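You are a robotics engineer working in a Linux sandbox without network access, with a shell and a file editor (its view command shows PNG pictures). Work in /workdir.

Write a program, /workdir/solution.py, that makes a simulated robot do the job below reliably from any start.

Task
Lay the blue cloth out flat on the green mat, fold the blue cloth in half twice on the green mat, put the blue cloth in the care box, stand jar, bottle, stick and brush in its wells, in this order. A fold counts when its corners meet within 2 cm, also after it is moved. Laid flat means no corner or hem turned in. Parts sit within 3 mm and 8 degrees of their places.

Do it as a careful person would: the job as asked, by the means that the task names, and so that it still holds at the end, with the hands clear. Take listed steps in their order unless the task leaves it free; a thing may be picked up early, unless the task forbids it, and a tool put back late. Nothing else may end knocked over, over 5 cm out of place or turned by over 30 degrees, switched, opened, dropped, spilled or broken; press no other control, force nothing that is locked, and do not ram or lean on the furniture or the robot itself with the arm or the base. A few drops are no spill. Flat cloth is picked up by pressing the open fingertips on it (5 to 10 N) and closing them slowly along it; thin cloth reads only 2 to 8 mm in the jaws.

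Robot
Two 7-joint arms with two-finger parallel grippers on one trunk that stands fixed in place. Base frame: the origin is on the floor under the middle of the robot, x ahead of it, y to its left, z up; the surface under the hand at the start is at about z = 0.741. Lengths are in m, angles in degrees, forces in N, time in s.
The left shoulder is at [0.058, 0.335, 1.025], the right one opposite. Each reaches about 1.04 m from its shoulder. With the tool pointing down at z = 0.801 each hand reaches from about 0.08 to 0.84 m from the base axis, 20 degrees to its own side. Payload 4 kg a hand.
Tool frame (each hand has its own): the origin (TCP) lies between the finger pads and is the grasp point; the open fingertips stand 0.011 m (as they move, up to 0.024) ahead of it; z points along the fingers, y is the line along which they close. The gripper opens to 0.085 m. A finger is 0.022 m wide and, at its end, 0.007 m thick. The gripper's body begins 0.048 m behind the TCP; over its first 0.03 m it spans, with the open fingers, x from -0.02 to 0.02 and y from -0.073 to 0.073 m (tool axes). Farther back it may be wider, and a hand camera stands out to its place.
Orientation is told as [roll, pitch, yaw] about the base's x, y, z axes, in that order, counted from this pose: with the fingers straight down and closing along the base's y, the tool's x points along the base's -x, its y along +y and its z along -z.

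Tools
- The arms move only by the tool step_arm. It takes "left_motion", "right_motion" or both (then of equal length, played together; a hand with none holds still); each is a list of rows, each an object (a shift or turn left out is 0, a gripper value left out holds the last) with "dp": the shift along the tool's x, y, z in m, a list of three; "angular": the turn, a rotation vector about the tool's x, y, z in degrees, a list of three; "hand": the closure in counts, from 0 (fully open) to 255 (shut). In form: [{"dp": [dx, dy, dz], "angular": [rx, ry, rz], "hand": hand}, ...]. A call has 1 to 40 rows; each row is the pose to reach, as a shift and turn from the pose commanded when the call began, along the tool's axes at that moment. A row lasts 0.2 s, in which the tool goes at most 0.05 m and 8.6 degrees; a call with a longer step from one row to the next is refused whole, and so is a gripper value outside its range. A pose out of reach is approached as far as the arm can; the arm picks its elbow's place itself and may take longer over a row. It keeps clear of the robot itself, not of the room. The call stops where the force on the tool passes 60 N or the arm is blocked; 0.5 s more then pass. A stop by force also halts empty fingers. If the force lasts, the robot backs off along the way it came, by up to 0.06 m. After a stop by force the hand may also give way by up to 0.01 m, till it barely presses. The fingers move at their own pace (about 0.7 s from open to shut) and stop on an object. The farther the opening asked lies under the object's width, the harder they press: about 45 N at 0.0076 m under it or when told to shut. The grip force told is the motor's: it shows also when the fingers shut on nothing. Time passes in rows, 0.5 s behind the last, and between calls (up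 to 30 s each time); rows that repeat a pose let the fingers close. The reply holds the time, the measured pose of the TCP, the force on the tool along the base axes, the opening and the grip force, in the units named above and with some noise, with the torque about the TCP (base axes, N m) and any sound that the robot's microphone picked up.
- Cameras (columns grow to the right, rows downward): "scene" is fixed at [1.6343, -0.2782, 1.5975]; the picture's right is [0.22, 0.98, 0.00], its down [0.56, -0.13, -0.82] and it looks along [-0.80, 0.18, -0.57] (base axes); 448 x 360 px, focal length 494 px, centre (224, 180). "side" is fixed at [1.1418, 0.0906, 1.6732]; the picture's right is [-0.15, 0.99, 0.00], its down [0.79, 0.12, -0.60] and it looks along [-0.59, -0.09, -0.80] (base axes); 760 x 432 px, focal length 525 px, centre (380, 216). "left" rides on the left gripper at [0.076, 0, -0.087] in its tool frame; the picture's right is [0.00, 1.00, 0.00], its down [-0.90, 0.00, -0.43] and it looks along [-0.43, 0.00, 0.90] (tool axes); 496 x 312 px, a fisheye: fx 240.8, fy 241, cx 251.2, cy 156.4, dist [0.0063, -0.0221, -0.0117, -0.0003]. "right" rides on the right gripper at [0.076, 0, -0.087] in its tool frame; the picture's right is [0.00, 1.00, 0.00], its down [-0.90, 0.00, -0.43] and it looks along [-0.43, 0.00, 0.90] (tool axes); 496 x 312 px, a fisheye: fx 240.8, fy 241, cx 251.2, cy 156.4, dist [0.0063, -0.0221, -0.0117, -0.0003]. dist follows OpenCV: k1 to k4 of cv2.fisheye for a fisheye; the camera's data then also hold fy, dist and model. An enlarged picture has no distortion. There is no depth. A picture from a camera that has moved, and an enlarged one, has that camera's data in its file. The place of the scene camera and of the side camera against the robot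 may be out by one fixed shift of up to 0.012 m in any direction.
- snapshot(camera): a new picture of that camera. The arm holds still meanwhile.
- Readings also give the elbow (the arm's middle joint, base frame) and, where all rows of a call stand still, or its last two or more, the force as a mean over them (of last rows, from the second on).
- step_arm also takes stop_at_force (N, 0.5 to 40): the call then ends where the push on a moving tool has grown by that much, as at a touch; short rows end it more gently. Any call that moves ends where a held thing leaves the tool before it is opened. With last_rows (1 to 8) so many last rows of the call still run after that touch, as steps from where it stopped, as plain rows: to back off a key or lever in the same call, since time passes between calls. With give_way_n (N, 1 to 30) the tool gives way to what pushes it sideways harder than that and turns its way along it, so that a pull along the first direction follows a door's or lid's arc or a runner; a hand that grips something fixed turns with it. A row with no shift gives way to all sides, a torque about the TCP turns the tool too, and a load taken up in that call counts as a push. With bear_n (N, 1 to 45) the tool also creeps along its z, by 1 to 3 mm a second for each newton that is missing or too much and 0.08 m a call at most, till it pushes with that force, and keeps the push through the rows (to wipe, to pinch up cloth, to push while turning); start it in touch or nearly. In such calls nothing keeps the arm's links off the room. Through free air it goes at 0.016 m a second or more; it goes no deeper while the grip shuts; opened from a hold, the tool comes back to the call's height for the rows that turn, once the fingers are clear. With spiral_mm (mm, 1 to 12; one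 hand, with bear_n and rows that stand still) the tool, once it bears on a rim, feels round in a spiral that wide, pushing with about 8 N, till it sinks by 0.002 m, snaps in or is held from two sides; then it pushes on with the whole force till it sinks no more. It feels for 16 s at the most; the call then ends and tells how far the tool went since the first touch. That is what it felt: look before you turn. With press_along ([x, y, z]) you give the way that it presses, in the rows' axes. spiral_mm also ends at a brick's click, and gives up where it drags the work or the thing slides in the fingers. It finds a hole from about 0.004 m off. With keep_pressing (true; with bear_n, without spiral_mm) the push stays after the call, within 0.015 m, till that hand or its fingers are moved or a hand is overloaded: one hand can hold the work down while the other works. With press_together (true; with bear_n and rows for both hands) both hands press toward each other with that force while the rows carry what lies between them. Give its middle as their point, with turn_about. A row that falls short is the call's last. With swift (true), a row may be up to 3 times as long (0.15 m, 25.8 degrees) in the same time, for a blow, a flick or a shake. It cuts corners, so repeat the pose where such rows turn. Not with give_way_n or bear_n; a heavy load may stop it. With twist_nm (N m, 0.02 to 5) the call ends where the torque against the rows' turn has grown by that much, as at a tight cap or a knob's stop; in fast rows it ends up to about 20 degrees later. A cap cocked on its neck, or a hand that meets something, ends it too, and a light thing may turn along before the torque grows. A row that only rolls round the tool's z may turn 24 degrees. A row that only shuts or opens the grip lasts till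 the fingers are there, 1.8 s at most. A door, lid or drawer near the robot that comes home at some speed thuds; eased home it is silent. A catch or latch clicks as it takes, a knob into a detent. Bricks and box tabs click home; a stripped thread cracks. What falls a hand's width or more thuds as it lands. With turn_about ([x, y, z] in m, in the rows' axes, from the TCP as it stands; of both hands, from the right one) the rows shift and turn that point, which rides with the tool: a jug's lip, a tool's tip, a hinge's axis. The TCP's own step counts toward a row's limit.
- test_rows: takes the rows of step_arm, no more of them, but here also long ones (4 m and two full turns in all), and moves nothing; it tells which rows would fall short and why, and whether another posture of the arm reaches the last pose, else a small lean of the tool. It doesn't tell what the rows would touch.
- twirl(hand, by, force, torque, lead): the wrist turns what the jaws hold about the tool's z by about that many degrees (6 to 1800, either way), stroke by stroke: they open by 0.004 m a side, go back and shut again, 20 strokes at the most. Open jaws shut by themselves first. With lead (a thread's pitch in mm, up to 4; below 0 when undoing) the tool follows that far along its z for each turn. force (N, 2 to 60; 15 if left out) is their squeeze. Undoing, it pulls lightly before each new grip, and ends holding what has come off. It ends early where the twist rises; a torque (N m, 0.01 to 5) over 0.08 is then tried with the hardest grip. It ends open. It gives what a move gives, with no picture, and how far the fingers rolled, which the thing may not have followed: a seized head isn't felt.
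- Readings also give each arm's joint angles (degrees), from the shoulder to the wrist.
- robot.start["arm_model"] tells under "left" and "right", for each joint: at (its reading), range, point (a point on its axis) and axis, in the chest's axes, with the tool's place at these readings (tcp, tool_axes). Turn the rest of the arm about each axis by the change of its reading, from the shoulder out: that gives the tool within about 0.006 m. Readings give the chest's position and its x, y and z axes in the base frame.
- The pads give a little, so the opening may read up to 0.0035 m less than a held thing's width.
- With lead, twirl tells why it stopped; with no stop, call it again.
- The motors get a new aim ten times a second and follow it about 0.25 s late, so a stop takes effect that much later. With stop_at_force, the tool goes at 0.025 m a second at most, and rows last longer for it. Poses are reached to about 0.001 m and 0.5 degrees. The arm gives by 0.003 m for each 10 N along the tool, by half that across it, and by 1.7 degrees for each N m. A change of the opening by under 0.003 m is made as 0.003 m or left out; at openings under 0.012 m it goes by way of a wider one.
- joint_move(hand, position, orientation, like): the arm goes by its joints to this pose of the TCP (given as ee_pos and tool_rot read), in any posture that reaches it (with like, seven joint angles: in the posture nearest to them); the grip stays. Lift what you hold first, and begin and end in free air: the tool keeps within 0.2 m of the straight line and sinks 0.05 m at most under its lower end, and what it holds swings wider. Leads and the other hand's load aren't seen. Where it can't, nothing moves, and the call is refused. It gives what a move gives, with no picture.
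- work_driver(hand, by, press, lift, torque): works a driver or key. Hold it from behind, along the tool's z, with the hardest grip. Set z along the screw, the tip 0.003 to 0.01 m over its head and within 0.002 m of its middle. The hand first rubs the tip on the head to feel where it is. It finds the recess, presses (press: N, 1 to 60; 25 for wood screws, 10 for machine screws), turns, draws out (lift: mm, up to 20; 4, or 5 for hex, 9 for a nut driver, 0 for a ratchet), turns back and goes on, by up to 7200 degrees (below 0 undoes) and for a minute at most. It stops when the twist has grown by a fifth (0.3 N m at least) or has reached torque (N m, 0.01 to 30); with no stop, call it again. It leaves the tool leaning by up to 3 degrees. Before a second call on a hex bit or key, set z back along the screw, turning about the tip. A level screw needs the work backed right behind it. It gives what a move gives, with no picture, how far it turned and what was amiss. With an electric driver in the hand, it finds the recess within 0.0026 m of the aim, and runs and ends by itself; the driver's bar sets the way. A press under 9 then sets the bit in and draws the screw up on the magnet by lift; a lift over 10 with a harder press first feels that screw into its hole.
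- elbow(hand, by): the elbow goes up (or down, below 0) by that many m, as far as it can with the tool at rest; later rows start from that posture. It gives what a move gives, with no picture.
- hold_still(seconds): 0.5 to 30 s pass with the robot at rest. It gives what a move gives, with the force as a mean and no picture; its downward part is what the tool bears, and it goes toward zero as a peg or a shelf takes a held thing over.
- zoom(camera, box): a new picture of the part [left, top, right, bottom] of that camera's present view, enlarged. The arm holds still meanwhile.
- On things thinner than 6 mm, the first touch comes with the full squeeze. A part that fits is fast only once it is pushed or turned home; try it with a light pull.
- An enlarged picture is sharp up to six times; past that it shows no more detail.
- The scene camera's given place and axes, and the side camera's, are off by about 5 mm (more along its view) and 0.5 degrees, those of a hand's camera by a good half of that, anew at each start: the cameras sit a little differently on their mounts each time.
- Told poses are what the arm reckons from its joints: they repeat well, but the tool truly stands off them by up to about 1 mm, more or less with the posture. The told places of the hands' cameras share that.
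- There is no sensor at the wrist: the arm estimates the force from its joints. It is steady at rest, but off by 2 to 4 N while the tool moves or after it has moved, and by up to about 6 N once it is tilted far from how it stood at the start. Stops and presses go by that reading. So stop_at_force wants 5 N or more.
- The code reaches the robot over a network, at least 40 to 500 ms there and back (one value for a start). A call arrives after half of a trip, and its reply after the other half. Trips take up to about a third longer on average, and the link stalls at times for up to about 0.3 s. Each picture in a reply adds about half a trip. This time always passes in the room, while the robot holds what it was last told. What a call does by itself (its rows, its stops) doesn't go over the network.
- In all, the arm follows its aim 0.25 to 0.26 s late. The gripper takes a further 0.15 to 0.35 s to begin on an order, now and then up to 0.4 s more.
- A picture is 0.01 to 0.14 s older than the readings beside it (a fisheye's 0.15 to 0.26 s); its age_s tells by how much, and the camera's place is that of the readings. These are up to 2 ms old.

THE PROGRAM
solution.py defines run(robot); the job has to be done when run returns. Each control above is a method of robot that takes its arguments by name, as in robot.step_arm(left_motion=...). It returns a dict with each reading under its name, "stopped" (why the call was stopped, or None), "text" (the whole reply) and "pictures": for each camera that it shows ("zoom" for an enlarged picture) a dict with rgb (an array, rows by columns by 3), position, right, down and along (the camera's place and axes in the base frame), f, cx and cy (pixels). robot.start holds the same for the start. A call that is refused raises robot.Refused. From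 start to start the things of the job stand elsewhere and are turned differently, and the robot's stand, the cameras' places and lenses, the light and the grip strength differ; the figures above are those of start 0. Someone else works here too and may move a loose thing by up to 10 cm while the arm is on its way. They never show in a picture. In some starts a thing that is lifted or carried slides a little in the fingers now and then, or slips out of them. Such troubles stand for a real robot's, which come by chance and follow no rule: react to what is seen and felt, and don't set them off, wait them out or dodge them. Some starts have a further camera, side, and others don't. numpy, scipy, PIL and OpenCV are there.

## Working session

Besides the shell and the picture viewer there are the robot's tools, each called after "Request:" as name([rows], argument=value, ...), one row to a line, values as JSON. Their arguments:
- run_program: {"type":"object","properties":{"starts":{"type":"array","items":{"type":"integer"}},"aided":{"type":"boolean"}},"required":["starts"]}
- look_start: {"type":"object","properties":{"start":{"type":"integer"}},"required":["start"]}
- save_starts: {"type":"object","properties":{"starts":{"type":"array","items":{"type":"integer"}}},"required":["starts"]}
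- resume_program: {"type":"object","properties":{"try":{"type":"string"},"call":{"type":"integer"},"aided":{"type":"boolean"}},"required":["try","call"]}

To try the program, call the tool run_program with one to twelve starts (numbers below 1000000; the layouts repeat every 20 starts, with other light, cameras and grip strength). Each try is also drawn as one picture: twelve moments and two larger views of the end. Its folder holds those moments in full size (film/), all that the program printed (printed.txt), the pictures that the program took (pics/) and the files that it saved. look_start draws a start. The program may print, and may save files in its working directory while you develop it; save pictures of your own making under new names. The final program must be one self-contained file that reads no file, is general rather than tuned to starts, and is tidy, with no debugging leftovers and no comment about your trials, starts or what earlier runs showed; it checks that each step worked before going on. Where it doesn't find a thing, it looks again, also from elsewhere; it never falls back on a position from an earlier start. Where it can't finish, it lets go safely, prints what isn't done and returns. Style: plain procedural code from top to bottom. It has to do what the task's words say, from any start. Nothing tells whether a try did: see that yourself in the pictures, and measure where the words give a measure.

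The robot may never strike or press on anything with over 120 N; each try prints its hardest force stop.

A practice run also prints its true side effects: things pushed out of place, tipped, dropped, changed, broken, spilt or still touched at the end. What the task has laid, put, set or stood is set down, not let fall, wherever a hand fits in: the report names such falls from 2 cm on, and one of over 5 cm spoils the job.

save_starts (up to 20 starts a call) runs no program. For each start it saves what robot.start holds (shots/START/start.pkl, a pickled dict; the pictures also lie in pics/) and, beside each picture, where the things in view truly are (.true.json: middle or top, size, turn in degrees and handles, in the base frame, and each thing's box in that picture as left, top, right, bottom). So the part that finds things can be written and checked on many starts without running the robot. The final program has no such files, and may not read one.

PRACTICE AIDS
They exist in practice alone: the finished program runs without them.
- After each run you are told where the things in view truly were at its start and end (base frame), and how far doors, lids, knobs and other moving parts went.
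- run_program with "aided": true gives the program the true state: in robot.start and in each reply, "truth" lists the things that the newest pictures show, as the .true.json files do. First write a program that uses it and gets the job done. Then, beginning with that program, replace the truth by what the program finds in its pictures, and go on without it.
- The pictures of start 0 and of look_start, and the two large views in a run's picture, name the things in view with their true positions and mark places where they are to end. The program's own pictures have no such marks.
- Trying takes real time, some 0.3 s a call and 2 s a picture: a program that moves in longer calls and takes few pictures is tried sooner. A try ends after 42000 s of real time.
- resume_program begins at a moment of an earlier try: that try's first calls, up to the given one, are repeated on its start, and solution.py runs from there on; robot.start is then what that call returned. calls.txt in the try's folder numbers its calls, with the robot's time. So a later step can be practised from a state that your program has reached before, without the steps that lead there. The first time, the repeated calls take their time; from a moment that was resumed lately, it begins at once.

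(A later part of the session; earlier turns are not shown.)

```bash
cd /workdir && cat src/a_base.py
```

```text
"""Spread a cloth on the mat, fold it twice, put it in the care box and stand four things in the box's wells.

A pose is [x, y, z, heading, lean x, lean y]: the place of the shut fingertips, the direction in which the
hand's camera stands out, and the way the fingers point off the vertical, in degrees.
"""
import cv2
import numpy as np
from scipy import ndimage
from scipy.optimize import least_squares
from scipy.spatial.transform import Rotation

LEFT, RIGHT = 'left', 'right'
HANDS = (LEFT, RIGHT)
SIGN = {LEFT: 1, RIGHT: -1}
DOWN = np.diag([-1.0, 1.0, -1.0])
FULL = 0.085                                # widest opening
TIP = 0.024                                 # shut fingertips ahead of the TCP
WRIST = 0.334                               # wrist behind the fingertips
NEAREST, FARTHEST = 0.31, 0.712             # wrist from the shoulder
CAMERA = np.array([0.076, 0.0, -0.087])     # hand camera in the tool frame
SIGHT = np.array([-0.233, 0.0, 0.972])      # middle of the part of its view that the fingers leave free
BULK = np.array([[0, 0, 0.005, 0.03], [0, 0.04, -0.05, 0.035], [0, -0.04, -0.05, 0.035], [*CAMERA, 0.035],
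                 [0, 0, -0.12, 0.05], [0, 0, -0.2, 0.06], [0, 0, -0.31, 0.09]])     # balls that hold a hand

state = {}


class Trouble(Exception):
    """The job cannot go on."""


# ---------------------------------------------------------------- geometry

def unit(degrees):
    return np.array([np.cos(np.radians(degrees)), np.sin(np.radians(degrees))])


def angle(v):
    return np.degrees(np.arctan2(v[1], v[0]))


def wrap(degrees):
    return (degrees + 180) % 360 - 180


def norm(v):
    return np.linalg.norm(v, axis=-1)


def along(v):
    return v / max(norm(v), 1e-9)


def square_to(v):
    """The vector turned left by a right angle."""
    return np.array([-v[1], v[0]])


def above(xy, height=0.0):
    return np.array([xy[0], xy[1], state['table'] + height])


def shifted(q, *delta):
    return q + np.r_[delta, np.zeros(6 - len(delta))]


def tilt(lean):
    return Rotation.from_rotvec([lean[1], -lean[0], 0], degrees=True).as_matrix()


def frame(q):
    return tilt(q[4:]) @ Rotation.from_euler('z', q[3] + 180, degrees=True).as_matrix() @ DOWN


def backed(q, distance):
    return shifted(q, *(-distance * frame(q)[:, 2]))


def shoulder(hand):
    return state['chest'] + [0.058, 0.335 * SIGN[hand], 0]


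def bearing(hand, p):
    return angle(np.asarray(p)[:2] - shoulder(hand)[:2])


def stretch(hand, q):
    return norm(backed(q, WRIST)[:3] - shoulder(hand))


def make_pose(hand, tip, heading, lean=(0, 0)):
    """The pose, with its heading counted the way the wrist can turn."""
    out = bearing(hand, tip)
    return np.array([*tip, out + wrap(heading - out), *lean], float)


def reaching(hand, tip, heading, lean=(0, 0)):
    """The pose, leaning toward or away from the shoulder as far as the arm's reach asks."""
    q = make_pose(hand, tip, heading, lean)
    out = unit(bearing(hand, tip))
    for _ in range(70):
        if within_reach(hand, q):
            break
        q[4:] += out if stretch(hand, q) >= FARTHEST else -out
    return q


def raised(hand, q, height):
    return np.r_[q[:2], q[2] + height, q[3], reaching(hand, q[:3] + [0, 0, height], q[3], q[4:])[4:]]


def within_reach(hand, q):
    return NEAREST < stretch(hand, q) < FARTHEST


def apart(poses):
    """Whether both hands can be at these poses at once."""
    if any(q is None for q in poses.values()):
        return False
    left, right = (backed(poses[hand], TIP)[:3] + BULK[:, :3] @ frame(poses[hand]).T for hand in HANDS)
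    room = norm(left[:, None] - right) - BULK[:, 3] - BULK[:, 3:]
    return room.min() > 0.02 and abs(wrap(angle(left[0] - right[0]) - 90)) < 108


# ---------------------------------------------------------------- motion

def call(name, **arguments):
    reply = getattr(state['robot'], name)(**arguments)
    if 'left_ee_pos' in reply:
        state['now'] = reply
    return reply


def reading(hand, name):
    return state['now'][f'{hand}_{name}']


def tool(hand):
    axes = Rotation.from_euler('xyz', reading(hand, 'tool_rot'), degrees=True).as_matrix() @ DOWN
    return np.array(reading(hand, 'ee_pos'), float), axes


def pose(hand):
    tcp, axes = tool(hand)
    z = axes[:, 2]
    lean = along(z[:2]) * np.degrees(np.arctan2(norm(z[:2]), -z[2]))
    rough = bearing(hand, tcp) - SIGN[hand] * (8 + reading(hand, 'joint angles')[6])
    heading = rough + wrap(angle(tilt(lean).T @ axes[:, 0]) - rough)
    return np.array([*(tcp + TIP * z), heading, *lean])


def counts(width):
    return int(np.clip(round(255 * (1 - width / FULL)), 0, 255))


def tips_ahead(width):
    """How far the fingertips stand ahead of the TCP at this opening."""
    return np.interp(width, [0, 0.03, 0.05, 0.07, FULL], [TIP, 0.0232, 0.0208, 0.0163, 0.011])


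def step(paths, widths=None, **options):
    """One call of step_arm; paths and widths give each hand's poses and openings row by row."""
    for hand, path in paths.items():
        tcp, axes = tool(hand)
        rows = []
        for i, q in enumerate(path):
            turn = Rotation.from_matrix(axes.T @ frame(q)).as_rotvec(degrees=True)
            rows.append({'dp': (axes.T @ (backed(q, TIP)[:3] - tcp)).tolist(), 'angular': turn.tolist()})
            if widths and hand in widths:
                rows[-1]['hand'] = counts(widths[hand][i])
        options[hand + '_motion'] = rows
    return call('step_arm', **options)


def move(ways, speed=0.22, spin=40, grip=None, settle=0, **options):
    """Take the hands through their lists of poses together; tells whether they got to the end."""
    ways = {hand: np.vstack([pose(hand), *way]) for hand, way in ways.items()}
    legs = [np.diff(way, axis=0) for way in ways.values()]
    times = np.max([np.maximum(norm(leg[:, :3]) / speed, norm(leg[:, 3:]) / spin) for leg in legs], axis=0)
    marks = np.r_[0, np.cumsum(np.maximum(times, 1e-3))]
    count = int(np.ceil(marks[-1] / 0.2)) + 1
    pace = np.ones(count)
    pace[[0, -1]] = 0.5
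    clock = np.r_[np.cumsum(pace) / pace.sum(), np.ones(settle)] * marks[-1]
    paths = {hand: np.array([np.interp(clock, marks, column) for column in way.T]).T for hand, way in ways.items()}
    if speed > 0.22 or spin > 40:
        options['swift'] = True
    done = 0
    while done < len(clock):
        part = {hand: path[done:done + 40] for hand, path in paths.items()}
        reply = step(part, {hand: [width] * 40 for hand, width in (grip or {}).items()}, **options)
        peek(reply)
        if reply['stopped'] and 'left the tool' in reply['stopped']:
            gaps = sum(norm((path - pose(hand)) * [1, 1, 1, 0.004, 0.004, 0.004]) for hand, path in part.items())
            done += int(np.argmin(gaps)) + 1
            done = min(done, len(clock) - 1) if gaps[-1] > 0.004 else done
        elif reply['stopped'] or any('out of reach' in key for key in reply):
            return False
        else:
            done += 40
    return True


def go(hand, *way, grip=None, **options):
    return move({hand: way}, grip=None if grip is None else {hand: grip}, **options)


def travel(goals, grip=None, settle=0, height=0.16):
    """Brisk move through free air, at least so high above the table on the way."""
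    ways = {}
    for hand, goal in goals.items():
        start = pose(hand)
        far = norm(goal[:2] - start[:2]) > 0.03 or abs(goal[3] - start[3]) > 15
        lifts = [max(0, state['table'] + height - q[2]) if far else 0 for q in (start, goal)]
        ways[hand] = [raised(hand, start, lifts[0]), raised(hand, goal, lifts[1]), goal]
    return move(ways, speed=0.33, spin=80, grip=grip, settle=settle)


def lift(hands, height, speed=0.12, **options):
    return move({hand: [raised(hand, pose(hand), height)] for hand in hands}, speed=speed, **options)


def set_grip(hands, width):
    step({hand: [pose(hand)] for hand in hands}, {hand: [width] for hand in hands})


def rest_pose(hand):
    """Beside the work and above everything on the table."""
    return reaching(hand, [0.44, 0.42 if hand == LEFT else -0.40, state['table'] + 0.3], 0, (10, 0))


def holding(hand):
    return reading(hand, 'grip_width') > 0.0002


# ---------------------------------------------------------------- cameras

def project(pic, points):
    d = np.asarray(points, float) - pic['position']
    x, y, z = d @ pic['right'], d @ pic['down'], d @ pic['along']
    if pic.get('model') == 'fisheye':
        r = np.hypot(x, y) + 1e-12
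        theta = np.arctan2(r, z)
        scale = np.where(theta < 1.2, theta * np.polyval([*pic['dist'][::-1], 1], theta ** 2), 1e3) / r
    else:
        scale = 1 / np.maximum(z, 1e-4)
    return np.stack([pic['cx'] + pic['f'] * x * scale, pic['cy'] + pic.get('fy', pic['f']) * y * scale], -1)


def colours(pic, points):
    """The colours in which a two-dimensional array of points shows; black outside the picture."""
    uv = project(pic, points).astype(np.float32)
    return cv2.remap(pic['rgb'], uv[..., 0], uv[..., 1], cv2.INTER_LINEAR).astype(np.float32)


def grid(centre, half, pitch):
    """Square array of places round a centre; rows run along x and columns along y."""
    ticks = np.arange(-round(half / pitch), round(half / pitch) + 1) * pitch
    return np.stack(np.meshgrid(centre[0] + ticks, centre[1] + ticks, indexing='ij'), -1)


def plan(pic, places, height=0.0):
    """The picture as it falls on the level plane so high above the table."""
    return colours(pic, np.dstack([places, np.full(places.shape[:2], state['table'] + height)]))


def corrected(pic, error):
    """A hand camera's picture with the error of its mount (shift and turn, in tool axes) taken out."""
    axes = pic['axes']
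    turn = Rotation.from_rotvec(axes @ error[3:]).as_matrix()
    return {**pic, 'position': pic['position'] + axes @ error[:3],
            **{name: turn @ pic[name] for name in ('right', 'down', 'along')}}


def without_fingers(pic, tcp, width):
    """The picture with the hand's own fingers blacked out."""
    rgb, end = pic['rgb'].copy(), tips_ahead(width) + 0.001
    for side in (-1, 1):
        points = [[x * half, side * y, z] for x in (-1, 1) for half, y, z in (
            (0.012, width / 2 - 0.001, end), (0.012, width / 2 + 0.009, end), (0.015, width / 2 + 0.022, end - 0.04),
            (0.02, width / 4, -0.06), (0.02, 0.075, -0.06))]
        corners = project(pic, tcp + points @ pic['axes'].T)
        cv2.fillConvexPoly(rgb, cv2.convexHull(corners.astype(np.int32)), (0, 0, 0))
    return {**pic, 'rgb': rgb}


def hand_picture(hand, pic):
    tcp, axes = tool(hand)
    return without_fingers(corrected({**pic, 'axes': axes}, state['mount'][hand]), tcp, reading(hand, 'grip_width'))


def snapshot(camera):
    pic = call('snapshot', camera=camera)['pictures'][camera]
    return hand_picture(camera, pic) if camera in HANDS else pic


def close_up(hand, target, radius):
    """Enlarged picture from a hand's camera of the ball round the target."""
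    tcp, axes = tool(hand)
    lens = {**state['lens'][hand], 'position': tcp + axes @ CAMERA, 'right': axes @ [0, 1, 0],
            'down': axes @ [-0.902, 0, -0.431], 'along': axes @ [-0.431, 0, 0.902]}
    rows, columns = lens['rgb'].shape[:2]
    half = min(lens['f'] * np.arctan(radius / norm(target - lens['position'])), rows / 2)
    u, v = np.clip(project(lens, target), half, [columns - half, rows - half])
    box = [int(u - half), int(v - half), int(u + half), int(v + half)]
    return hand_picture(hand, call('zoom', camera=hand, box=box)['pictures']['zoom'])


def look_pose(hand, target, distance, heading=None, slant=(0, 0)):
    """Pose from which the hand's camera looks down on the target, at no more slant than asked or needed."""
    out = bearing(hand, target)
    heading = out if heading is None else heading
    q = make_pose(hand, target, heading, 13.5 * unit(heading) + slant)
    for _ in range(50):
        q[:3] = target - frame(q) @ (CAMERA + SIGHT * distance - [0, 0, TIP])
        if within_reach(hand, q):
            break
        q[4:] += unit(out) if stretch(hand, q) >= FARTHEST else -unit(out)
    return q


def green(rgb):
    r, g, b = np.moveaxis(rgb + 1, -1, 0)
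    return (g > 1.15 * r) & (g > 1.06 * b) & (g > 25)


def blue(rgb):
    r, g, b = np.moveaxis(cv2.GaussianBlur(rgb, (0, 0), 0.8) + 1, -1, 0)
    return (b > 1.25 * r) & (b > 1.03 * g) & (b > 45)


def largest(mask):
    labels, count = ndimage.label(ndimage.binary_opening(mask, iterations=2))
    if count == 0:
        return labels > 0
    return ndimage.binary_fill_holes(labels == 1 + np.argmax(np.bincount(labels.ravel())[1:]))
```

```bash
cd /workdir && cat src/b_survey.py src/c_outline.py src/d_handle.py
```

```text
# ---------------------------------------------------------------- the mat and the cameras' mounts

def begin(robot):
    state.update(robot=robot, now=robot.start, table=0.741, chest=np.array(robot.start['chest position']),
                 lens={hand: robot.start['pictures'][hand] for hand in HANDS},
                 mount={hand: np.zeros(6) for hand in HANDS}, things={}, done=[])


def find_mat(pics):
    """Middle, turn and half side of the mat, from whatever the pictures show of it."""
    places = grid([0.6, 0], 0.7, 0.004)
    mask = largest(np.any([green(plan(pic, places)) for pic in pics], axis=0))
    if mask.sum() * 0.004 ** 2 < 0.08:
        return None
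    middle, sides, turn = cv2.minAreaRect(places[mask].astype(np.float32))
    return np.array([*middle, (turn + 45) % 90 - 45, np.mean(sides) / 2])


def mat_edges(pic, mat, margin):
    """Rays to the points where the picture shows the mat's green next to bare wood, and the side of each."""
    rays, sides = [], []
    offsets = np.linspace(-margin, margin, 49)
    for side in (-1, 0, 1):
        out = unit(mat[2] + 90 * side)
        line = mat[:2] + out * mat[3] + np.outer(np.linspace(-0.93, 0.93, 60) * mat[3], square_to(out))
        strips = plan(pic, line[:, None] + offsets[:, None] * out)
        inner, outer = strips[:, :8].mean(1), strips[:, -8:].mean(1)
        step_colour = inner - outer
        share = np.einsum('ijk,ik->ij', strips - outer[:, None], step_colour) / (norm(step_colour) ** 2 + 1)[:, None]
        good = green(inner) & (outer[:, 0] > 1.1 * outer[:, 1]) & (outer[:, 1] > outer[:, 2]) & (outer[:, 0] > 50)
        good &= np.abs(np.diff(ndimage.uniform_filter1d(share, 5, axis=1), axis=1)).sum(1) < 1.6
        edge = line + np.outer((np.clip(share, 0, 1).mean(1) * 2 - 1) * margin, out)
        rays += [above(p) - pic['position'] for p in edge[good]]
        sides += [side] * int(good.sum())
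    return np.reshape(rays, (-1, 3)), np.array(sides, int)


def fit_mounts(views, mat):
    """Find the mat and the errors of the hand cameras' mounts that make all views of its edges agree."""
    spread = np.r_[[0.003] * 3, [0.006] * 3]
    x = np.r_[mat, state['table'], np.zeros(12)]
    for margin in (0.02, 0.01):
        seen = []
        for hand, pic in views:
            error = x[5:11] if hand == LEFT else x[11:]
            rays, sides = mat_edges(corrected(pic, error), x[:4], margin)
            seen.append((hand, pic, Rotation.from_rotvec(-pic['axes'] @ error[3:]).apply(rays), sides))

        def misfit(x):
            parts = [(x[5:] / np.tile(spread, 2)), [(x[4] - state['table']) / 0.002]]
            for hand, pic, rays, sides in seen:
                error = x[5:11] if hand == LEFT else x[11:]
                eye = pic['position'] + pic['axes'] @ error[:3]
                rays = Rotation.from_rotvec(pic['axes'] @ error[3:]).apply(rays)
                points = eye[:2] + rays[:, :2] * ((x[4] - eye[2]) / rays[:, 2:])
                off = np.sum((points - x[:2]) * unit(x[2] + 90 * sides).T, 1) - x[3]
                parts.append(0.6 * np.arcsinh(off / (0.0004 + 0.002 * norm(rays))))
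            return np.concatenate(parts)

        if sum(len(sides) for *_, sides in seen) < 150:
            return None
        x = least_squares(misfit, x, x_scale=np.r_[0.003, 0.003, 0.3, 0.003, 0.003, spread, spread]).x
    return x


def survey_mat():
    """Find the mat, then look at it from three sides with each hand to learn how their cameras sit."""
    pics = list(state['now']['pictures'].values())
    mat = find_mat([state['now']['pictures']['scene']])
    if mat is None:
        travel({hand: rest_pose(hand) for hand in HANDS}, settle=1)
        mat = find_mat(pics + [snapshot(camera) for camera in ('scene', *HANDS)])
    if mat is None:
        raise Trouble('the mat was not found')
    views = []
    for heading, ahead, aside, height in ((-90, -0.06, 0.17, 0.28), (0, -0.17, 0.2, 0.13), (90, -0.04, 0.17, 0.3)):
        travel({hand: reaching(hand, above(mat[:2] + [ahead, aside * SIGN[hand]], height), heading * SIGN[hand])
                for hand in HANDS}, settle=2, height=0.13)
        views += [(hand, snapshot(hand)) for hand in HANDS]
    mat = find_mat([pic for _, pic in views])
    fit = None if mat is None else fit_mounts(views, mat)
    if fit is None:
        raise Trouble("the mat's edges were not seen")
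    state.update({'mat': fit[:2], 'mat size': fit[3], 'table': fit[4], 'mount': {LEFT: fit[5:11], RIGHT: fit[11:]}})


# ---------------------------------------------------------------- seeing the cloth

PITCH = 0.0015          # of the cloth's plan views
SPACING = 0.004         # of the points on its outline
HEM = 0.31              # rough length of a hem


def cloth_in(pic, centre, half=0.36):
    """The cloth's middle, area and outline (counterclockwise) in a picture, and whether all of it shows."""
    places = grid(centre, half, PITCH)
    view = plan(pic, places)
    mask = largest(blue(view))
    if mask.sum() * PITCH ** 2 < 0.004:
        return None
    border = max(cv2.findContours(mask.astype(np.uint8), cv2.RETR_EXTERNAL, cv2.CHAIN_APPROX_NONE)[0], key=len)[:, 0]
    line = ndimage.gaussian_filter1d(places[border[:, 1], border[:, 0]], 1.2, axis=0, mode='wrap')
    if np.sum(line[:, 0] * np.roll(line[:, 1], -1) - line[:, 1] * np.roll(line[:, 0], -1)) < 0:
        line = line[::-1]
    line = np.vstack([line, line[:1]])
    run = np.r_[0, np.cumsum(norm(np.diff(line, axis=0)))]
    marks = np.linspace(0, run[-1], int(run[-1] / SPACING), endpoint=False)
    seen = ndimage.binary_erosion(view.sum(-1) > 0, iterations=4)
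    return {'middle': places[mask].mean(0), 'area': mask.sum() * PITCH ** 2, 'whole': not (mask & ~seen).any(),
            'outline': np.stack([np.interp(marks, run, line[:, k]) for k in (0, 1)], 1), 'pic': pic,
            'depth': ndimage.distance_transform_edt(mask) * PITCH, 'origin': places[0, 0]}


def inside(cloth, points):
    """How far these points lie inside the cloth's outline."""
    cells = (np.asarray(points) - cloth['origin']) / PITCH
    return ndimage.map_coordinates(cloth['depth'], np.moveaxis(cells, -1, 0), order=1)


def turning(outline, reach):
    """The angle by which the outline turns left at each point, judged from so many points on either side."""
    return wrap(angle((np.roll(outline, -reach, 0) - outline).T) - angle((outline - np.roll(outline, reach, 0)).T))


def hems(cloth):
    """Stretches of the outline that may be a hem between two corners, the likeliest first."""
    outline = cloth['outline']
    count = len(outline)
    turn = turning(outline, 5)
    inward = unit(angle((np.roll(outline, -5, 0) - np.roll(outline, 5, 0)).T) + 90).T
    thin = inside(cloth, outline + 0.05 * inward) < 0.03
    peaks = np.nonzero((turn > 35) & (turn == ndimage.maximum_filter1d(turn, 11, mode='wrap')))[0]
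    notches = np.nonzero((turn < -15) & (turn == ndimage.minimum_filter1d(turn, 11, mode='wrap')))[0]
    corners = {i: min(turn[i], 85, 190 - turn[i]) / 85 for i in peaks}
    starts = {**{(i + 4) % count: 0.4 for i in notches}, **corners}
    ends = {**{(i - 4) % count: 0.4 for i in notches}, **corners}
    found = []
    for i, first in starts.items():
        for j, last in ends.items():
            between = np.arange(i, i + (j - i) % count + 1) % count
            length = len(between) * SPACING
            if 0.12 < length < 0.46 and norm(outline[i] - outline[j]) > 0.1:
                bends = turn[between[7:-7]]
                flaws = max(bends.max() - 30, 0) / 130 + max(-bends.min() - 12, 0) / 45 + 2 * thin[between[7:-7]].mean()
                misfit = max((HEM - 0.02 - length) / 0.12, (length - HEM - 0.02) / 0.05, 0)
                found.append((first + last - flaws - misfit + 3 * min(length - HEM, 0), outline[between]))
    return sorted(found, key=lambda hem: -hem[0])


def quadrangle(cloth):
    """Corners (counterclockwise) of the four straight lines that fit the outline, and how far it strays from each."""
    outline = cloth['outline']
    middle, sides, turn = cv2.minAreaRect(outline.astype(np.float32))
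    lines, strays = [], []
    for k in range(4):
        out = unit(turn + 90 * k)
        u, v = (outline - middle) @ square_to(out), (outline - middle) @ out
        part = (np.abs(u) < 0.43 * sides[1 - k % 2]) & (v > 0)
        weights = np.ones(part.sum())
        for _ in range(6):
            fit = np.polyfit(u[part], v[part], 1, w=weights)
            off = v[part] - np.polyval(fit, u[part])
            weights = 1 / np.hypot(off, 0.002)
        normal = out - fit[0] * square_to(out)
        lines.append([*normal, fit[1] + normal @ middle])
        strays.append(np.abs(off).max())
    lines = np.array(lines)
    corners = np.array([np.linalg.solve(lines[[k - 1, k], :2], lines[[k - 1, k], 2]) for k in range(4)])
    return corners, np.array(strays)


def flaws(cloth):
    """The quadrangle's corners and sides, and the worst gap between the cloth and each corner and each side."""
    corners, strays = quadrangle(cloth)
    gaps = np.array([norm(cloth['outline'] - corner).min() for corner in corners])
    return corners, norm(np.roll(corners, -1, 0) - corners), gaps, strays


def look_at_cloth(hand=None, radius=0.25):
    """Look down on the cloth, from wherever it takes to see all of it. With a hand given, the other stays put."""
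    best = None
    for attempt in range(4):
        centre = state['cloth']
        eye = hand or (LEFT if centre[1] > 0.08 else RIGHT)
        view = look_pose(eye, above(centre), min(radius * 1.9 + 0.03 * attempt, 0.52))
        goals = {eye: view} if hand else {**{other: rest_pose(other) for other in HANDS}, eye: view}
        travel(goals, grip={other: FULL for other in goals}, settle=1)
        cloth = cloth_in(close_up(eye, above(centre), radius * (1 + 0.15 * attempt)), centre)
        if cloth and cloth['whole'] and norm(cloth['outline'] - centre).max() < 1.25 * radius * (1 + 0.15 * attempt):
            state['cloth'] = cloth['middle']
            return cloth
        best = cloth or best
        cloth = cloth_in(snapshot(eye), centre, 0.6) or cloth_in(snapshot('scene'), state['mat'], 0.6)
        if cloth:
            state['cloth'] = cloth['middle']
    if best is None:
        raise Trouble('the cloth was not found')
    return best

# ---------------------------------------------------------------- handling the cloth

PAD = 0.011             # half the width of a finger
PINCH = 0.04            # opening from which flat cloth is gathered


def touch_pose(hand, place, heading, width=PINCH, lean=0):
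    """Pose with both open fingertips on the table round the place; None where no lean along the heading reaches it.

    A lean that is asked for points the fingers away from the shoulder.
    """
    outward = 1 if abs(wrap(heading - bearing(hand, place))) < 90 else -1
    for extra in sorted(range(-25, 46), key=abs):
        slope = outward * (lean + extra)
        q = make_pose(hand, above(place, PAD * abs(np.sin(np.radians(slope)))), heading, slope * unit(heading))
        q = backed(q, tips_ahead(width) - TIP)
        if within_reach(hand, q):
            return q
    return None


def corner_pose(hand, cloth, corner, heading=None, lean=0):
    """Pose nearest to a corner in which both fingertips come down on the cloth."""
    heading = bearing(hand, corner) if heading is None else heading
    rough = touch_pose(hand, corner, heading, lean=lean)
    heel = 0 if rough is None else np.clip(rough[4:] @ unit(heading) / 8, -1, 1) * 0.004
    pads = [(s * 0.007 - heel) * unit(heading) + t * (PINCH / 2 + 0.007) * unit(heading + 90)
            for s in (-1, 1) for t in (-1, 1)]
    places = grid(corner, 0.09, 0.002).reshape(-1, 2)
    shortfall = np.maximum(0.006 - inside(cloth, places[:, None] + pads).min(1), 0)
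    return touch_pose(hand, places[np.argmin(norm(places - corner) + 30 * shortfall)], heading, lean=lean)


def bear(paths, widths, force):
    """Follow the paths while pressing on the table."""
    options = {'press_along': (-tool(next(iter(paths)))[1][2]).tolist()} if len(paths) == 1 else {}
    reply = step(paths, widths, bear_n=force, **options)
    peek(reply)


def press(hands, force=8):
    bear({hand: [pose(hand)] * 3 for hand in hands}, None, force)


def land(poses, width, height=0.16):
    """Bring the open fingertips down and press them on the cloth; tells whether they got there."""
    grip = {hand: width for hand in poses}
    if not (all(q is not None for q in poses.values())
            and travel({hand: raised(hand, q, 0.045) for hand, q in poses.items()}, grip=grip, height=height)
            and move({hand: [shifted(q, 0, 0, 0.006)] for hand, q in poses.items()}, speed=0.1, grip=grip)):
        return False
    press(poses)
    return True


def knead(widths, shifts, force=8):
    """Work the pressing fingers through these openings while each hand slides through its list of shifts."""
    jog = 0.0008 * (np.arange(len(widths)) % 2)         # rows that only work the grip would be slow
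    paths = {hand: [shifted(shifted(pose(hand), *shift), tiny) for shift, tiny in zip(way, jog)]
             for hand, way in shifts.items()}
    bear(paths, {hand: widths for hand in shifts}, force)


def gather(hands, width=PINCH, sweep=(0, 0)):
    """Close the pressing fingers slowly, so that the cloth rises between them."""
    widths = np.r_[np.linspace(width, 0.013, int(width / 0.0075))[1:], 0, 0, 0, 0, 0]
    way = np.outer(1 - np.r_[width, widths[:-1]] / width, sweep)
    knead(widths, {hand: way for hand in hands})


def held(hands):
    return all(holding(hand) for hand in hands)


def pinch(poses):
    """Pinch up the uppermost layer at these poses; tells whether every hand has it."""
    if not land(poses, PINCH):
        return False
    gather(poses)
    lift(poses, 0.02)
    peek('say', 'pinch', *[(hand[0], reading(hand, 'grip_width'), reading(hand, 'grip_force')) for hand in poses])
    return held(poses)


def nip(hand, edge, inward, depth, heading):
    """Pin the cloth so far inside its edge with one finger and sweep all layers up against it with the other."""
    width = depth + 0.01
    if not land({hand: touch_pose(hand, edge + (depth - width / 2) * inward, heading, width)}, width):
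        return False
    gather([hand], width, (width / 2 - 0.003) * inward)
    return True


def let_go():
    """Set down whatever a hand holds of the cloth, and lift both hands clear."""
    full = [hand for hand in HANDS if 0.0002 < reading(hand, 'grip_width') < 0.015]
    low = [hand for hand in HANDS if hand in full or pose(hand)[2] < state['table'] + 0.06]
    if len(full) == 1 and pose(full[0])[2] > state['table'] + 0.1:
        hand, other = full[0], LEFT if full[0] == RIGHT else RIGHT
        travel({other: rest_pose(other)})
        go(hand, *[reaching(hand, above(state['mat'] + [0, SIGN[hand] * aside], height), pose(hand)[3])
                   for aside, height in ((-0.1, 0.3), (0.12, 0.05))], speed=0.15)
        low = full
    if full:
        move({hand: [reaching(hand, above(pose(hand), 0.012), pose(hand)[3], pose(hand)[4:])] for hand in full},
             speed=0.12)
        set_grip(full, 0.03)
    if low:
        lift(low, 0.07)


def grasp(hands=HANDS, line=None):
    """How the hands stand on the line from the right to the left one: middle, direction and each hand's seat."""
    tips = np.array([pose(hand)[:2] for hand in hands])
    line = 90 + wrap(angle(tips[0] - tips[1]) - 90) if line is None else line
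    seats = {hand: [(tip - tips.mean(0)) @ unit(line), pose(hand)[3] - line, 0] for hand, tip in zip(hands, tips)}
    return {'middle': tips.mean(0), 'line': line, 'seats': seats}


def carry(hold, *stations, speed=0.13, settle=0):
    """Move the holding hands as one through stations of middle, height and lean; tells whether they still hold."""
    ways = {hand: [reaching(hand, above(middle + offset * unit(hold['line']), height), hold['line'] + heading,
                            own * unit(hold['line']) + lean) for middle, height, lean in stations]
            for hand, (offset, heading, own) in hold['seats'].items()}
    hold['middle'] = stations[-1][0]
    move(ways, speed=speed, spin=30, settle=settle)
    return held(ways)


def swing(hold, middle, height, line):
    """Carry the hanging cloth to a place, turning it on the way; tells whether the hands still hold."""
    count = int(abs(line - hold['line']) / 12) + 1
    rise = pose(next(iter(hold['seats'])))[2] - state['table']
    course = np.linspace([*hold['middle'], rise, hold['line']], [*middle, height, line], count + 1)[1:]
    ways = {hand: [reaching(hand, above(at[:2] + offset * unit(at[3]), at[2]), at[3] + heading, own * unit(at[3]))
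                   for at in course] for hand, (offset, heading, own) in hold['seats'].items()}
    hold.update(middle=np.array(middle), line=line)
    move(ways, speed=0.14, spin=30, settle=2)
    return held(ways)


def tauten(hold, span):
    """Draw the hands apart till the cloth between them is just taut, to this span at the most."""
    line = unit(hold['line'])
    slack = span - (pose(LEFT) - pose(RIGHT))[:2] @ line
    if slack > 0.003:
        taut = not go(LEFT, shifted(pose(LEFT), *(slack * line)), speed=0.05, stop_at_force=5)
        half = (pose(LEFT) - pose(RIGHT))[:2] @ line / 2 - 0.004 * taut
        hold['middle'] = (pose(LEFT) + pose(RIGHT))[:2] / 2
        for hand in HANDS:
            hold['seats'][hand][0] = SIGN[hand] * half
    peek('say', 'taut', slack, 2 * hold['seats'][LEFT][0], reading(LEFT, 'contact_force'), reading(LEFT, 'grip_width'), reading(RIGHT, 'grip_width'))
    return held(HANDS)


def lay(hold, foot, way, length, end, lean=0):
    """Let the hanging cloth's lower edge touch at the foot and lay the rest down along the way."""
    profile = [(0.1 * length, length - 0.018, 0), (0.6 * length, 0.55 * length, 0.5), (length - 0.02, 0.035, 1),
               (length + 0.008, end, 1)]
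    return carry(hold, *[(foot + way * s, z, -way * lean * share) for s, z, share in profile], speed=0.11)
```

```bash
cd /workdir && cat src/e_spread.py src/f_fold.py src/g_discs.py
```

```text
# ---------------------------------------------------------------- laying the cloth flat

def on_mat(wish, slack):
    """The place nearest to the wished one that lies within so much of the mat's middle."""
    return np.clip(wish, state['mat'] - slack, state['mat'] + slack)


def hem_poses(cloth, hem):
    """Poses that pinch both ends of a hem into a ridge along it, the left hand at its start; None if out of reach."""
    line = 90 + wrap(angle(hem[0] - hem[-1]) - 90)
    poses = {}
    for hand, end in zip(HANDS, hem[[0, -1]]):
        heading = line - 90 + 90 * SIGN[hand]
        if abs(heading - bearing(hand, end)) > 150:
            heading -= 180 * SIGN[hand]
        nearer = end[0] < hem[[0, -1], 0].mean() - 0.08
        poses[hand] = corner_pose(hand, cloth, end, heading, 20 * nearer)
    return poses if apart(poses) and norm(hem[0] - hem[-1]) > HEM - 0.06 else None


def other_end(cloth, tip, side):
    """The corner at the end of the hem that trails from the holding hand on that side of the cloth."""
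    outline, turn = cloth['outline'], turning(cloth['outline'], 5)
    length = norm(outline - tip)
    misfit = np.maximum((HEM - 0.06 - length) / 0.12, (length - HEM - 0.01) / 0.04).clip(0)
    aside = side * wrap(angle((outline - tip).T) - angle(cloth['middle'] - tip))
    return outline[np.argmax(np.minimum(turn, 90 + turn / 10) / 85 - misfit + np.minimum(aside, 40) / 50)]


def haul(cloth, hem):
    """Drag the cloth toward the middle of the mat by the nearer end of a hem."""
    corner = min(hem[[0, -1]], key=lambda end: norm(end - state['mat']))
    hand, other = HANDS if cloth['middle'][1] > 0 else HANDS[::-1]
    travel({other: rest_pose(other)})
    if not pinch({hand: corner_pose(hand, cloth, corner)}):
        return False
    goal = on_mat(corner + state['mat'] - cloth['middle'], 0.1)
    go(hand, reaching(hand, above(goal, 0.025), pose(hand)[3]), speed=0.12)
    state['cloth'] = cloth['middle'] + (goal - corner) / 2
    return True


def draw_out(cloth, first, second):
    """Draw one end of a hem across the mat with the right hand, then take its other end with the left one."""
    travel({LEFT: rest_pose(LEFT)})
    if not pinch({RIGHT: corner_pose(RIGHT, cloth, first)}):
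        return False
    target = state['mat'] + [0.03, -0.15]
    goal = second + along(target - second) * min(norm(target - second), HEM + 0.12)
    turn = np.clip(wrap(angle(second - goal) - angle(second - first)), -45, 45)
    go(RIGHT, reaching(RIGHT, above(goal, 0.025), bearing(RIGHT, goal) + turn), speed=0.12)
    side = np.sign(wrap(angle(second - first) - angle(cloth['middle'] - first)))
    state['cloth'] = goal + 0.19 * along(second - goal)
    cloth = look_at_cloth(LEFT)
    q = corner_pose(LEFT, cloth, other_end(cloth, goal, side))
    return holding(RIGHT) and apart({LEFT: q, RIGHT: pose(RIGHT)}) and pinch({LEFT: q})


def shake_out(cloth, hem):
    """Hang the cloth from both ends of a hem and lay it down away from the robot."""
    ends = min((hem[[0, -1]], hem[[-1, 0]]), key=lambda pair: sum(
        norm(end - shoulder(hand)[:2]) ** 4 for hand, end in zip(HANDS, pair)))
    poses = {hand: corner_pose(hand, cloth, end) for hand, end in zip(HANDS, ends)}
    together = apart(poses) and norm(cloth['middle'] - state['mat']) < 0.17
    if not (pinch(poses) if together else draw_out(cloth, ends[1], ends[0])):
        return False
    hold, spot = grasp(), on_mat([0.58, 0], 0.025)
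    length, foot = HEM - 0.035, spot - [HEM / 2, 0]
    state['cloth'] = spot
    return (swing(hold, [np.clip(hold['middle'][0], spot[0] - 0.05, spot[0] + 0.1), spot[1]], 0.22, 90)
            and tauten(hold, HEM - 0.04)
            and carry(hold, (hold['middle'], length + 0.06, 0), (foot - [0.07, 0], length + 0.03, 0), settle=3)
            and lay(hold, foot, unit(0), length, 0.015))


def stroke_out(hold):
    """Free the held hem: tip the hands so that only their near fingers bear on it, open them and draw it out."""
    middle, tip = hold['middle'] + [0.012, 0], 14
    carry(hold, (middle, 0.005, (-12, 0)), (middle, 0.004, (tip, 0)), speed=0.05)
    press(HANDS, 5)
    widths = np.r_[np.linspace(0.013, 0.05, 6), [0.05] * 7]
    rise = np.r_[0, widths[:-1]] / 2 * np.sin(np.radians(tip))
    drawn = np.interp(range(len(widths)), [5, 11], [0, 1])
    knead(widths, {hand: np.c_[-0.04 * drawn, 0.003 * SIGN[hand] * drawn, rise] for hand in HANDS}, 5)


def lay_flat(poses):
    """Hang the cloth from a hem, lay it down toward the robot and stroke that hem out."""
    if not pinch(poses):
        return False
    hold, spot = grasp(), on_mat([0.58, 0], 0.025)
    length, foot = HEM - 0.045, spot + [HEM / 2 + 0.015, 0]
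    state['cloth'] = spot
    if not (swing(hold, spot, 0.22, 90) and tauten(hold, HEM - 0.028)
            and carry(hold, (spot + [0.1, 0], length + 0.045, 0), (foot + [0.06, 0], length + 0.025, 0), settle=3)
            and lay(hold, foot, unit(180), length, 0.022, lean=-12)):
        return False
    peek('laid', above(hold['middle']), 0.2, 'side')
    stroke_out(hold)
    return True


def roughness(cloth):
    """How far the cloth is from lying as a flat square; up to 1 it does."""
    _, sides, gaps, strays = flaws(cloth)
    return max(gaps.max() / 0.0115, strays.max() / 0.0075, (1 - sides.min() / sides.max()) / 0.052)


def spread_cloth():
    """Hang the cloth from its best hem and lay it down, again and again till it lies flat on the mat."""
    misses = 0
    for attempt in range(DEV['passes']):
        cloth = look_at_cloth()
        peek('cloth', cloth)
        if roughness(cloth) <= 1 + 0.04 * attempt and np.abs(cloth['outline'] - state['mat']).max() < state['mat size']:
            return cloth
        near = norm(cloth['middle'] - state['mat']) < 0.17
        choices = [(score, hem, hem_poses(cloth, hem) if near else None) for score, hem in hems(cloth)[:5]]
        choices.sort(key=lambda choice: -choice[0] - 0.2 * bool(choice[2]))
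        score, hem, poses = choices[misses // 2 % len(choices)]
        peek('say', 'hem', score, bool(poses), angle(hem[0] - hem[-1]), misses)
        if misses % 2 and not near:
            worked = haul(cloth, hem)
        elif poses and not misses % 2:
            worked = lay_flat(poses)
        else:
            worked = shake_out(cloth, hem)
        let_go()
        misses = 0 if worked else misses + 1
    raise Trouble('the cloth could not be laid flat')

# ---------------------------------------------------------------- folding

def facing(cloth):
    """The cloth's corners: near right, far right, far left, near left."""
    corners = quadrangle(cloth)[0]
    return np.roll(corners, -np.argmin(corners.sum(1)), 0)


def slip_off():
    """Open the leaning fingers a little and draw them off the crease toward the robot."""
    set_grip(HANDS, 0.022)
    move({hand: [reaching(hand, pose(hand)[:3] + shift, pose(hand)[3], pose(hand)[4:] * share)
                 for shift, share in (([-0.035, 0, 0.02], 1), ([-0.04, 0, 0.08], 0.5))] for hand in HANDS}, speed=0.1)


def fold_once(cloth):
    """Lift the flat cloth by its middle line and lay it down double, with the crease toward the robot."""
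    corners = facing(cloth)
    ends = {LEFT: corners[2:].mean(0), RIGHT: corners[:2].mean(0)}
    line = angle(ends[LEFT] - ends[RIGHT])
    if not pinch({hand: touch_pose(hand, ends[hand] + 0.002 * unit(line - 90) - SIGN[hand] * 0.017 * unit(line),
                                   line - 90 + 90 * SIGN[hand]) for hand in HANDS}):
        return False
    hold = grasp()
    half = np.mean([norm(corners[1] - corners[0]), norm(corners[2] - corners[3])]) / 2
    spot = on_mat([0.58, -0.08], [0.11, 0.035])
    foot, length = spot + [half / 2, 0], half - PINCH / 2
    state['cloth'] = spot
    if not (carry(hold, (hold['middle'], length + 0.03, 0)) and swing(hold, foot + [0.03, 0], length + 0.025, 90)
            and lay(hold, foot, unit(180), length, 0.015, lean=32)):
        return False
    slip_off()
    return True


def fold_twice(cloth):
    """Lift the doubled cloth by both ends of its short middle line and lay it down in four layers."""
    corners = facing(cloth)
    line = angle(corners[2] - corners[1] + corners[3] - corners[0]) - 90
    out, aside = unit(line), DEV['offset'] * unit(line + 90)
    crease, hem = corners[[0, 3]].mean(0) + aside, corners[1:3].mean(0) + aside
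    travel({RIGHT: rest_pose(RIGHT)})
    if not nip(LEFT, crease, out, DEV['depth'], line + 90):
        return False
    go(LEFT, shifted(pose(LEFT), 0, 0, 0.008), np.r_[above(pose(LEFT), 0.015), pose(LEFT)[3], 35 * out], speed=0.05)
    peek('nipped', above(hem), 0.14)
    if not nip(RIGHT, hem, -out, DEV['depth'], line + 90):
        return False
    hold = grasp()
    hold['seats'][LEFT][2] = -35
    half = np.mean([norm(corners[2] - corners[1]), norm(corners[3] - corners[0])]) / 2
    spot = on_mat([0.57, -0.08], 0.11)
    foot, length = spot + [half / 2, 0], half - 0.005
    state['cloth'] = spot
    if not carry(hold, (hold['middle'], 0.05, 0), speed=0.08):
        return False
    peek('say', 'lifted', *[(reading(hand, 'grip_width'), reading(hand, 'grip_force')) for hand in HANDS])
    peek('lifted', above(hem, 0.03), 0.12)
    if not (carry(hold, (hold['middle'], length + 0.035, 0), speed=0.1)
            and swing(hold, foot + [0.03, 0], length + 0.03, 90)):
        return False
    peek('hang', above(foot, 0.1), 0.13)
    for hand in HANDS:
        hold['seats'][hand][2] = -SIGN[hand] * 22
    if not (carry(hold, (foot + [0.025, 0], length + 0.02, 0)) and lay(hold, foot, unit(180), length, 0.018, lean=30)):
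        return False
    peek('laid', above(spot), 0.13)
    slip_off()
    return True


def stow_cloth(cloth):
    """Take the folded cloth by the middle of its last crease and lay it in the box."""
    corners = facing(cloth)
    crease = corners[[0, 3]].mean(0)
    inward = along(corners[1:3].mean(0) - crease)
    length = norm(corners[1:3].mean(0) - crease) - 0.04
    if not nip(RIGHT, crease, inward, 0.04, angle(inward) - 90):
        return False
    hold = grasp([RIGHT], angle(inward) + 90)
    start, (middle, out) = hold['middle'], compartment()
    if not (carry(hold, (start + 0.015 * inward, 0.06, 0), (start + 0.06 * inward, 0.12, 0),
                  (start + 0.09 * inward, 0.18, 0), speed=0.1)
            and swing(hold, middle + (length - 0.04) * out, 0.185, angle(out) + 90)):
        return False
    peek('say', 'stow', reading(RIGHT, 'grip_width'))
    peek('hang', above(hold['middle'], 0.12), 0.14)
    note_wells(snapshot(RIGHT), middle - 0.14 * out, 0.2)
    middle, out = compartment()
    hold['line'] = angle(out) + 90
    profile = ((length, 0.18), (length - 0.005, length + 0.02), (length - 0.025, length - 0.012),
               (0.4 * length, 0.55 * length), (0.015, 0.03), (0, 0.004))
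    carry(hold, *[(middle + (back - 0.04) * out, BOX_FLOOR + z, 0) for back, z in profile], speed=0.08)
    widths = np.r_[np.linspace(0.013, 0.032, 4), 0.032, 0.032]
    step({RIGHT: [shifted(pose(RIGHT), *(-0.4 * w * out)) for w in np.r_[0, widths[:-1]]]}, {RIGHT: widths})
    lift([RIGHT], 0.08)
    state['cloth'] = middle
    return True

# ---------------------------------------------------------------- seeing the things and their wells

# Width where it is held, height, radius of the top and its tint (red over green, green over blue, as logarithms).
THINGS = {'jar': (0.043, 0.045, 0.0215, (0.0, -0.02)), 'bottle': (0.03, 0.074, 0.009, (0.02, 0.02)),
          'stick': (0.025, 0.058, 0.012, (0.64, 0.11)), 'brush': (0.02, 0.074, 0.009, (0.12, 0.14))}
WELLS = {'jar': 0.022, 'bottle': 0.016, 'stick': 0.0135, 'brush': 0.011}       # radii
WELL_TOP, BOX_FLOOR, BOX_WALL = 0.027, 0.006, 0.03                             # heights above the table
CELL = 0.00125                                                                 # of the plan views for discs


def tints(rgb):
    """Red over green and green over blue, both doubled, and the brightness, all as logarithms."""
    r, g, b = np.moveaxis(np.log(rgb + 8), -1, 0)
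    return np.stack([2 * (r - g), 2 * (g - b), g], -1)


def ring(image, radius, count=12):
    """For each cell of a plan view, the values at so many points on a circle round it."""
    return np.array([cv2.warpAffine(image, np.array([[1, 0, -dy], [0, 1, -dx]]), image.shape[1::-1])
                     for dx, dy in unit(np.arange(count) * 360 / count).T * radius / CELL])


def best_place(places, score, least):
    peak = np.unravel_index(np.argmax(score), score.shape)
    peek('score', score[peak], places[peak])
    return places[peak] if score[peak] >= least else None


def find_top(pic, name, centre, half, foot=0.0):
    """Where the picture shows the round top of this thing, standing so high above the table; None if nowhere."""
    width, height, radius, tint = THINGS[name]
    places = grid(centre, half, CELL)
    view = plan(pic, places, foot + height)
    image = cv2.GaussianBlur(tints(view), (0, 0), 0.6)
    inner, outer = ring(image, radius - 0.0022), ring(image, radius + 0.0022)
    own = (inner.mean(0) * 2 + image) / 3
    edge = np.sort(np.minimum(norm(outer - own), 0.6), 0)[1:9].mean(0)
    score = edge - norm(inner - own).mean(0) - np.maximum(norm(own[..., :2] - 2 * np.array(tint)) - 0.25, 0)
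    shoulder_view = tints(plan(pic, places, foot + 0.65 * height))
    amber = ring(((shoulder_view[..., 0] > 0.7) & (shoulder_view[..., 1] > 0.6)).astype(np.float32), 0.012).mean(0)
    score -= 2 * np.maximum(0.25 - amber, 0) if name == 'bottle' else np.maximum(amber - 0.1, 0) * (name == 'brush')
    if not foot:
        ground = plan(pic, places)
        ground = green(ground) | (norm(tints(ground)[..., :2] - 0.42) < 0.3)
        score -= 2 * np.maximum(0.4 - ring(ground.astype(np.float32), width / 2 + 0.01).mean(0), 0)
    score -= ndimage.maximum_filter(view.sum(-1) == 0, int(2 * radius / CELL) + 3)
    return best_place(places, score, 0.2)


def find_well(pic, name, centre, half):
    """Where the picture shows this thing's empty well; None if nowhere."""
    places = grid(centre, half, CELL)
    image = cv2.GaussianBlur(tints(plan(pic, places, WELL_TOP)), (0, 0), 0.5)
    inner, outer = ring(image, WELLS[name] - 0.0015), ring(image, WELLS[name] + 0.0015)
    score = np.sort(np.minimum(outer - inner, 0.5)[..., 2], 0)[1:9].mean(0)
    for band in (inner, outer):
        score -= np.maximum(norm(band.mean(0)[..., :2] - [0.12, 0.29]) - 0.25, 0)
    return best_place(places, score, 0.25)


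def rim_rays(pic, centre, radius, height):
    """Rays to the points at which the picture shows the edge of the disc that lies about there."""
    outward = unit(np.arange(0, 360, 7.5)).T
    radii = radius + np.linspace(-0.003, 0.003, 41)
    strips = plan(pic, centre + outward[:, None] * radii[:, None], height)
    slope = norm(ndimage.gaussian_filter(strips, (0.7, 3, 0), order=(0, 1, 0), mode=('wrap', 'nearest', 'nearest')))
    weight = np.maximum(slope - 0.6 * slope.max(1, keepdims=True), 1e-9)
    edge = centre + outward * (weight @ radii / weight.sum(1))[:, None]
    return np.array([above(point, height) for point in edge]) - pic['position']


def fall_on(eye, rays, z):
    return eye[:2] + rays[:, :2] * ((z - eye[2]) / rays[:, 2:])


def centred(pic, centre, radius, height):
    """The exact middle of the disc that lies about there."""
    for _ in range(2):
        points = fall_on(pic['position'], rim_rays(pic, centre, radius, height), state['table'] + height)
        centre = least_squares(lambda x: norm(points - x[:2]) - x[2], [*centre, radius], loss='cauchy',
                               f_scale=0.0003, x_scale=0.001).x[:2]
    return centre
```

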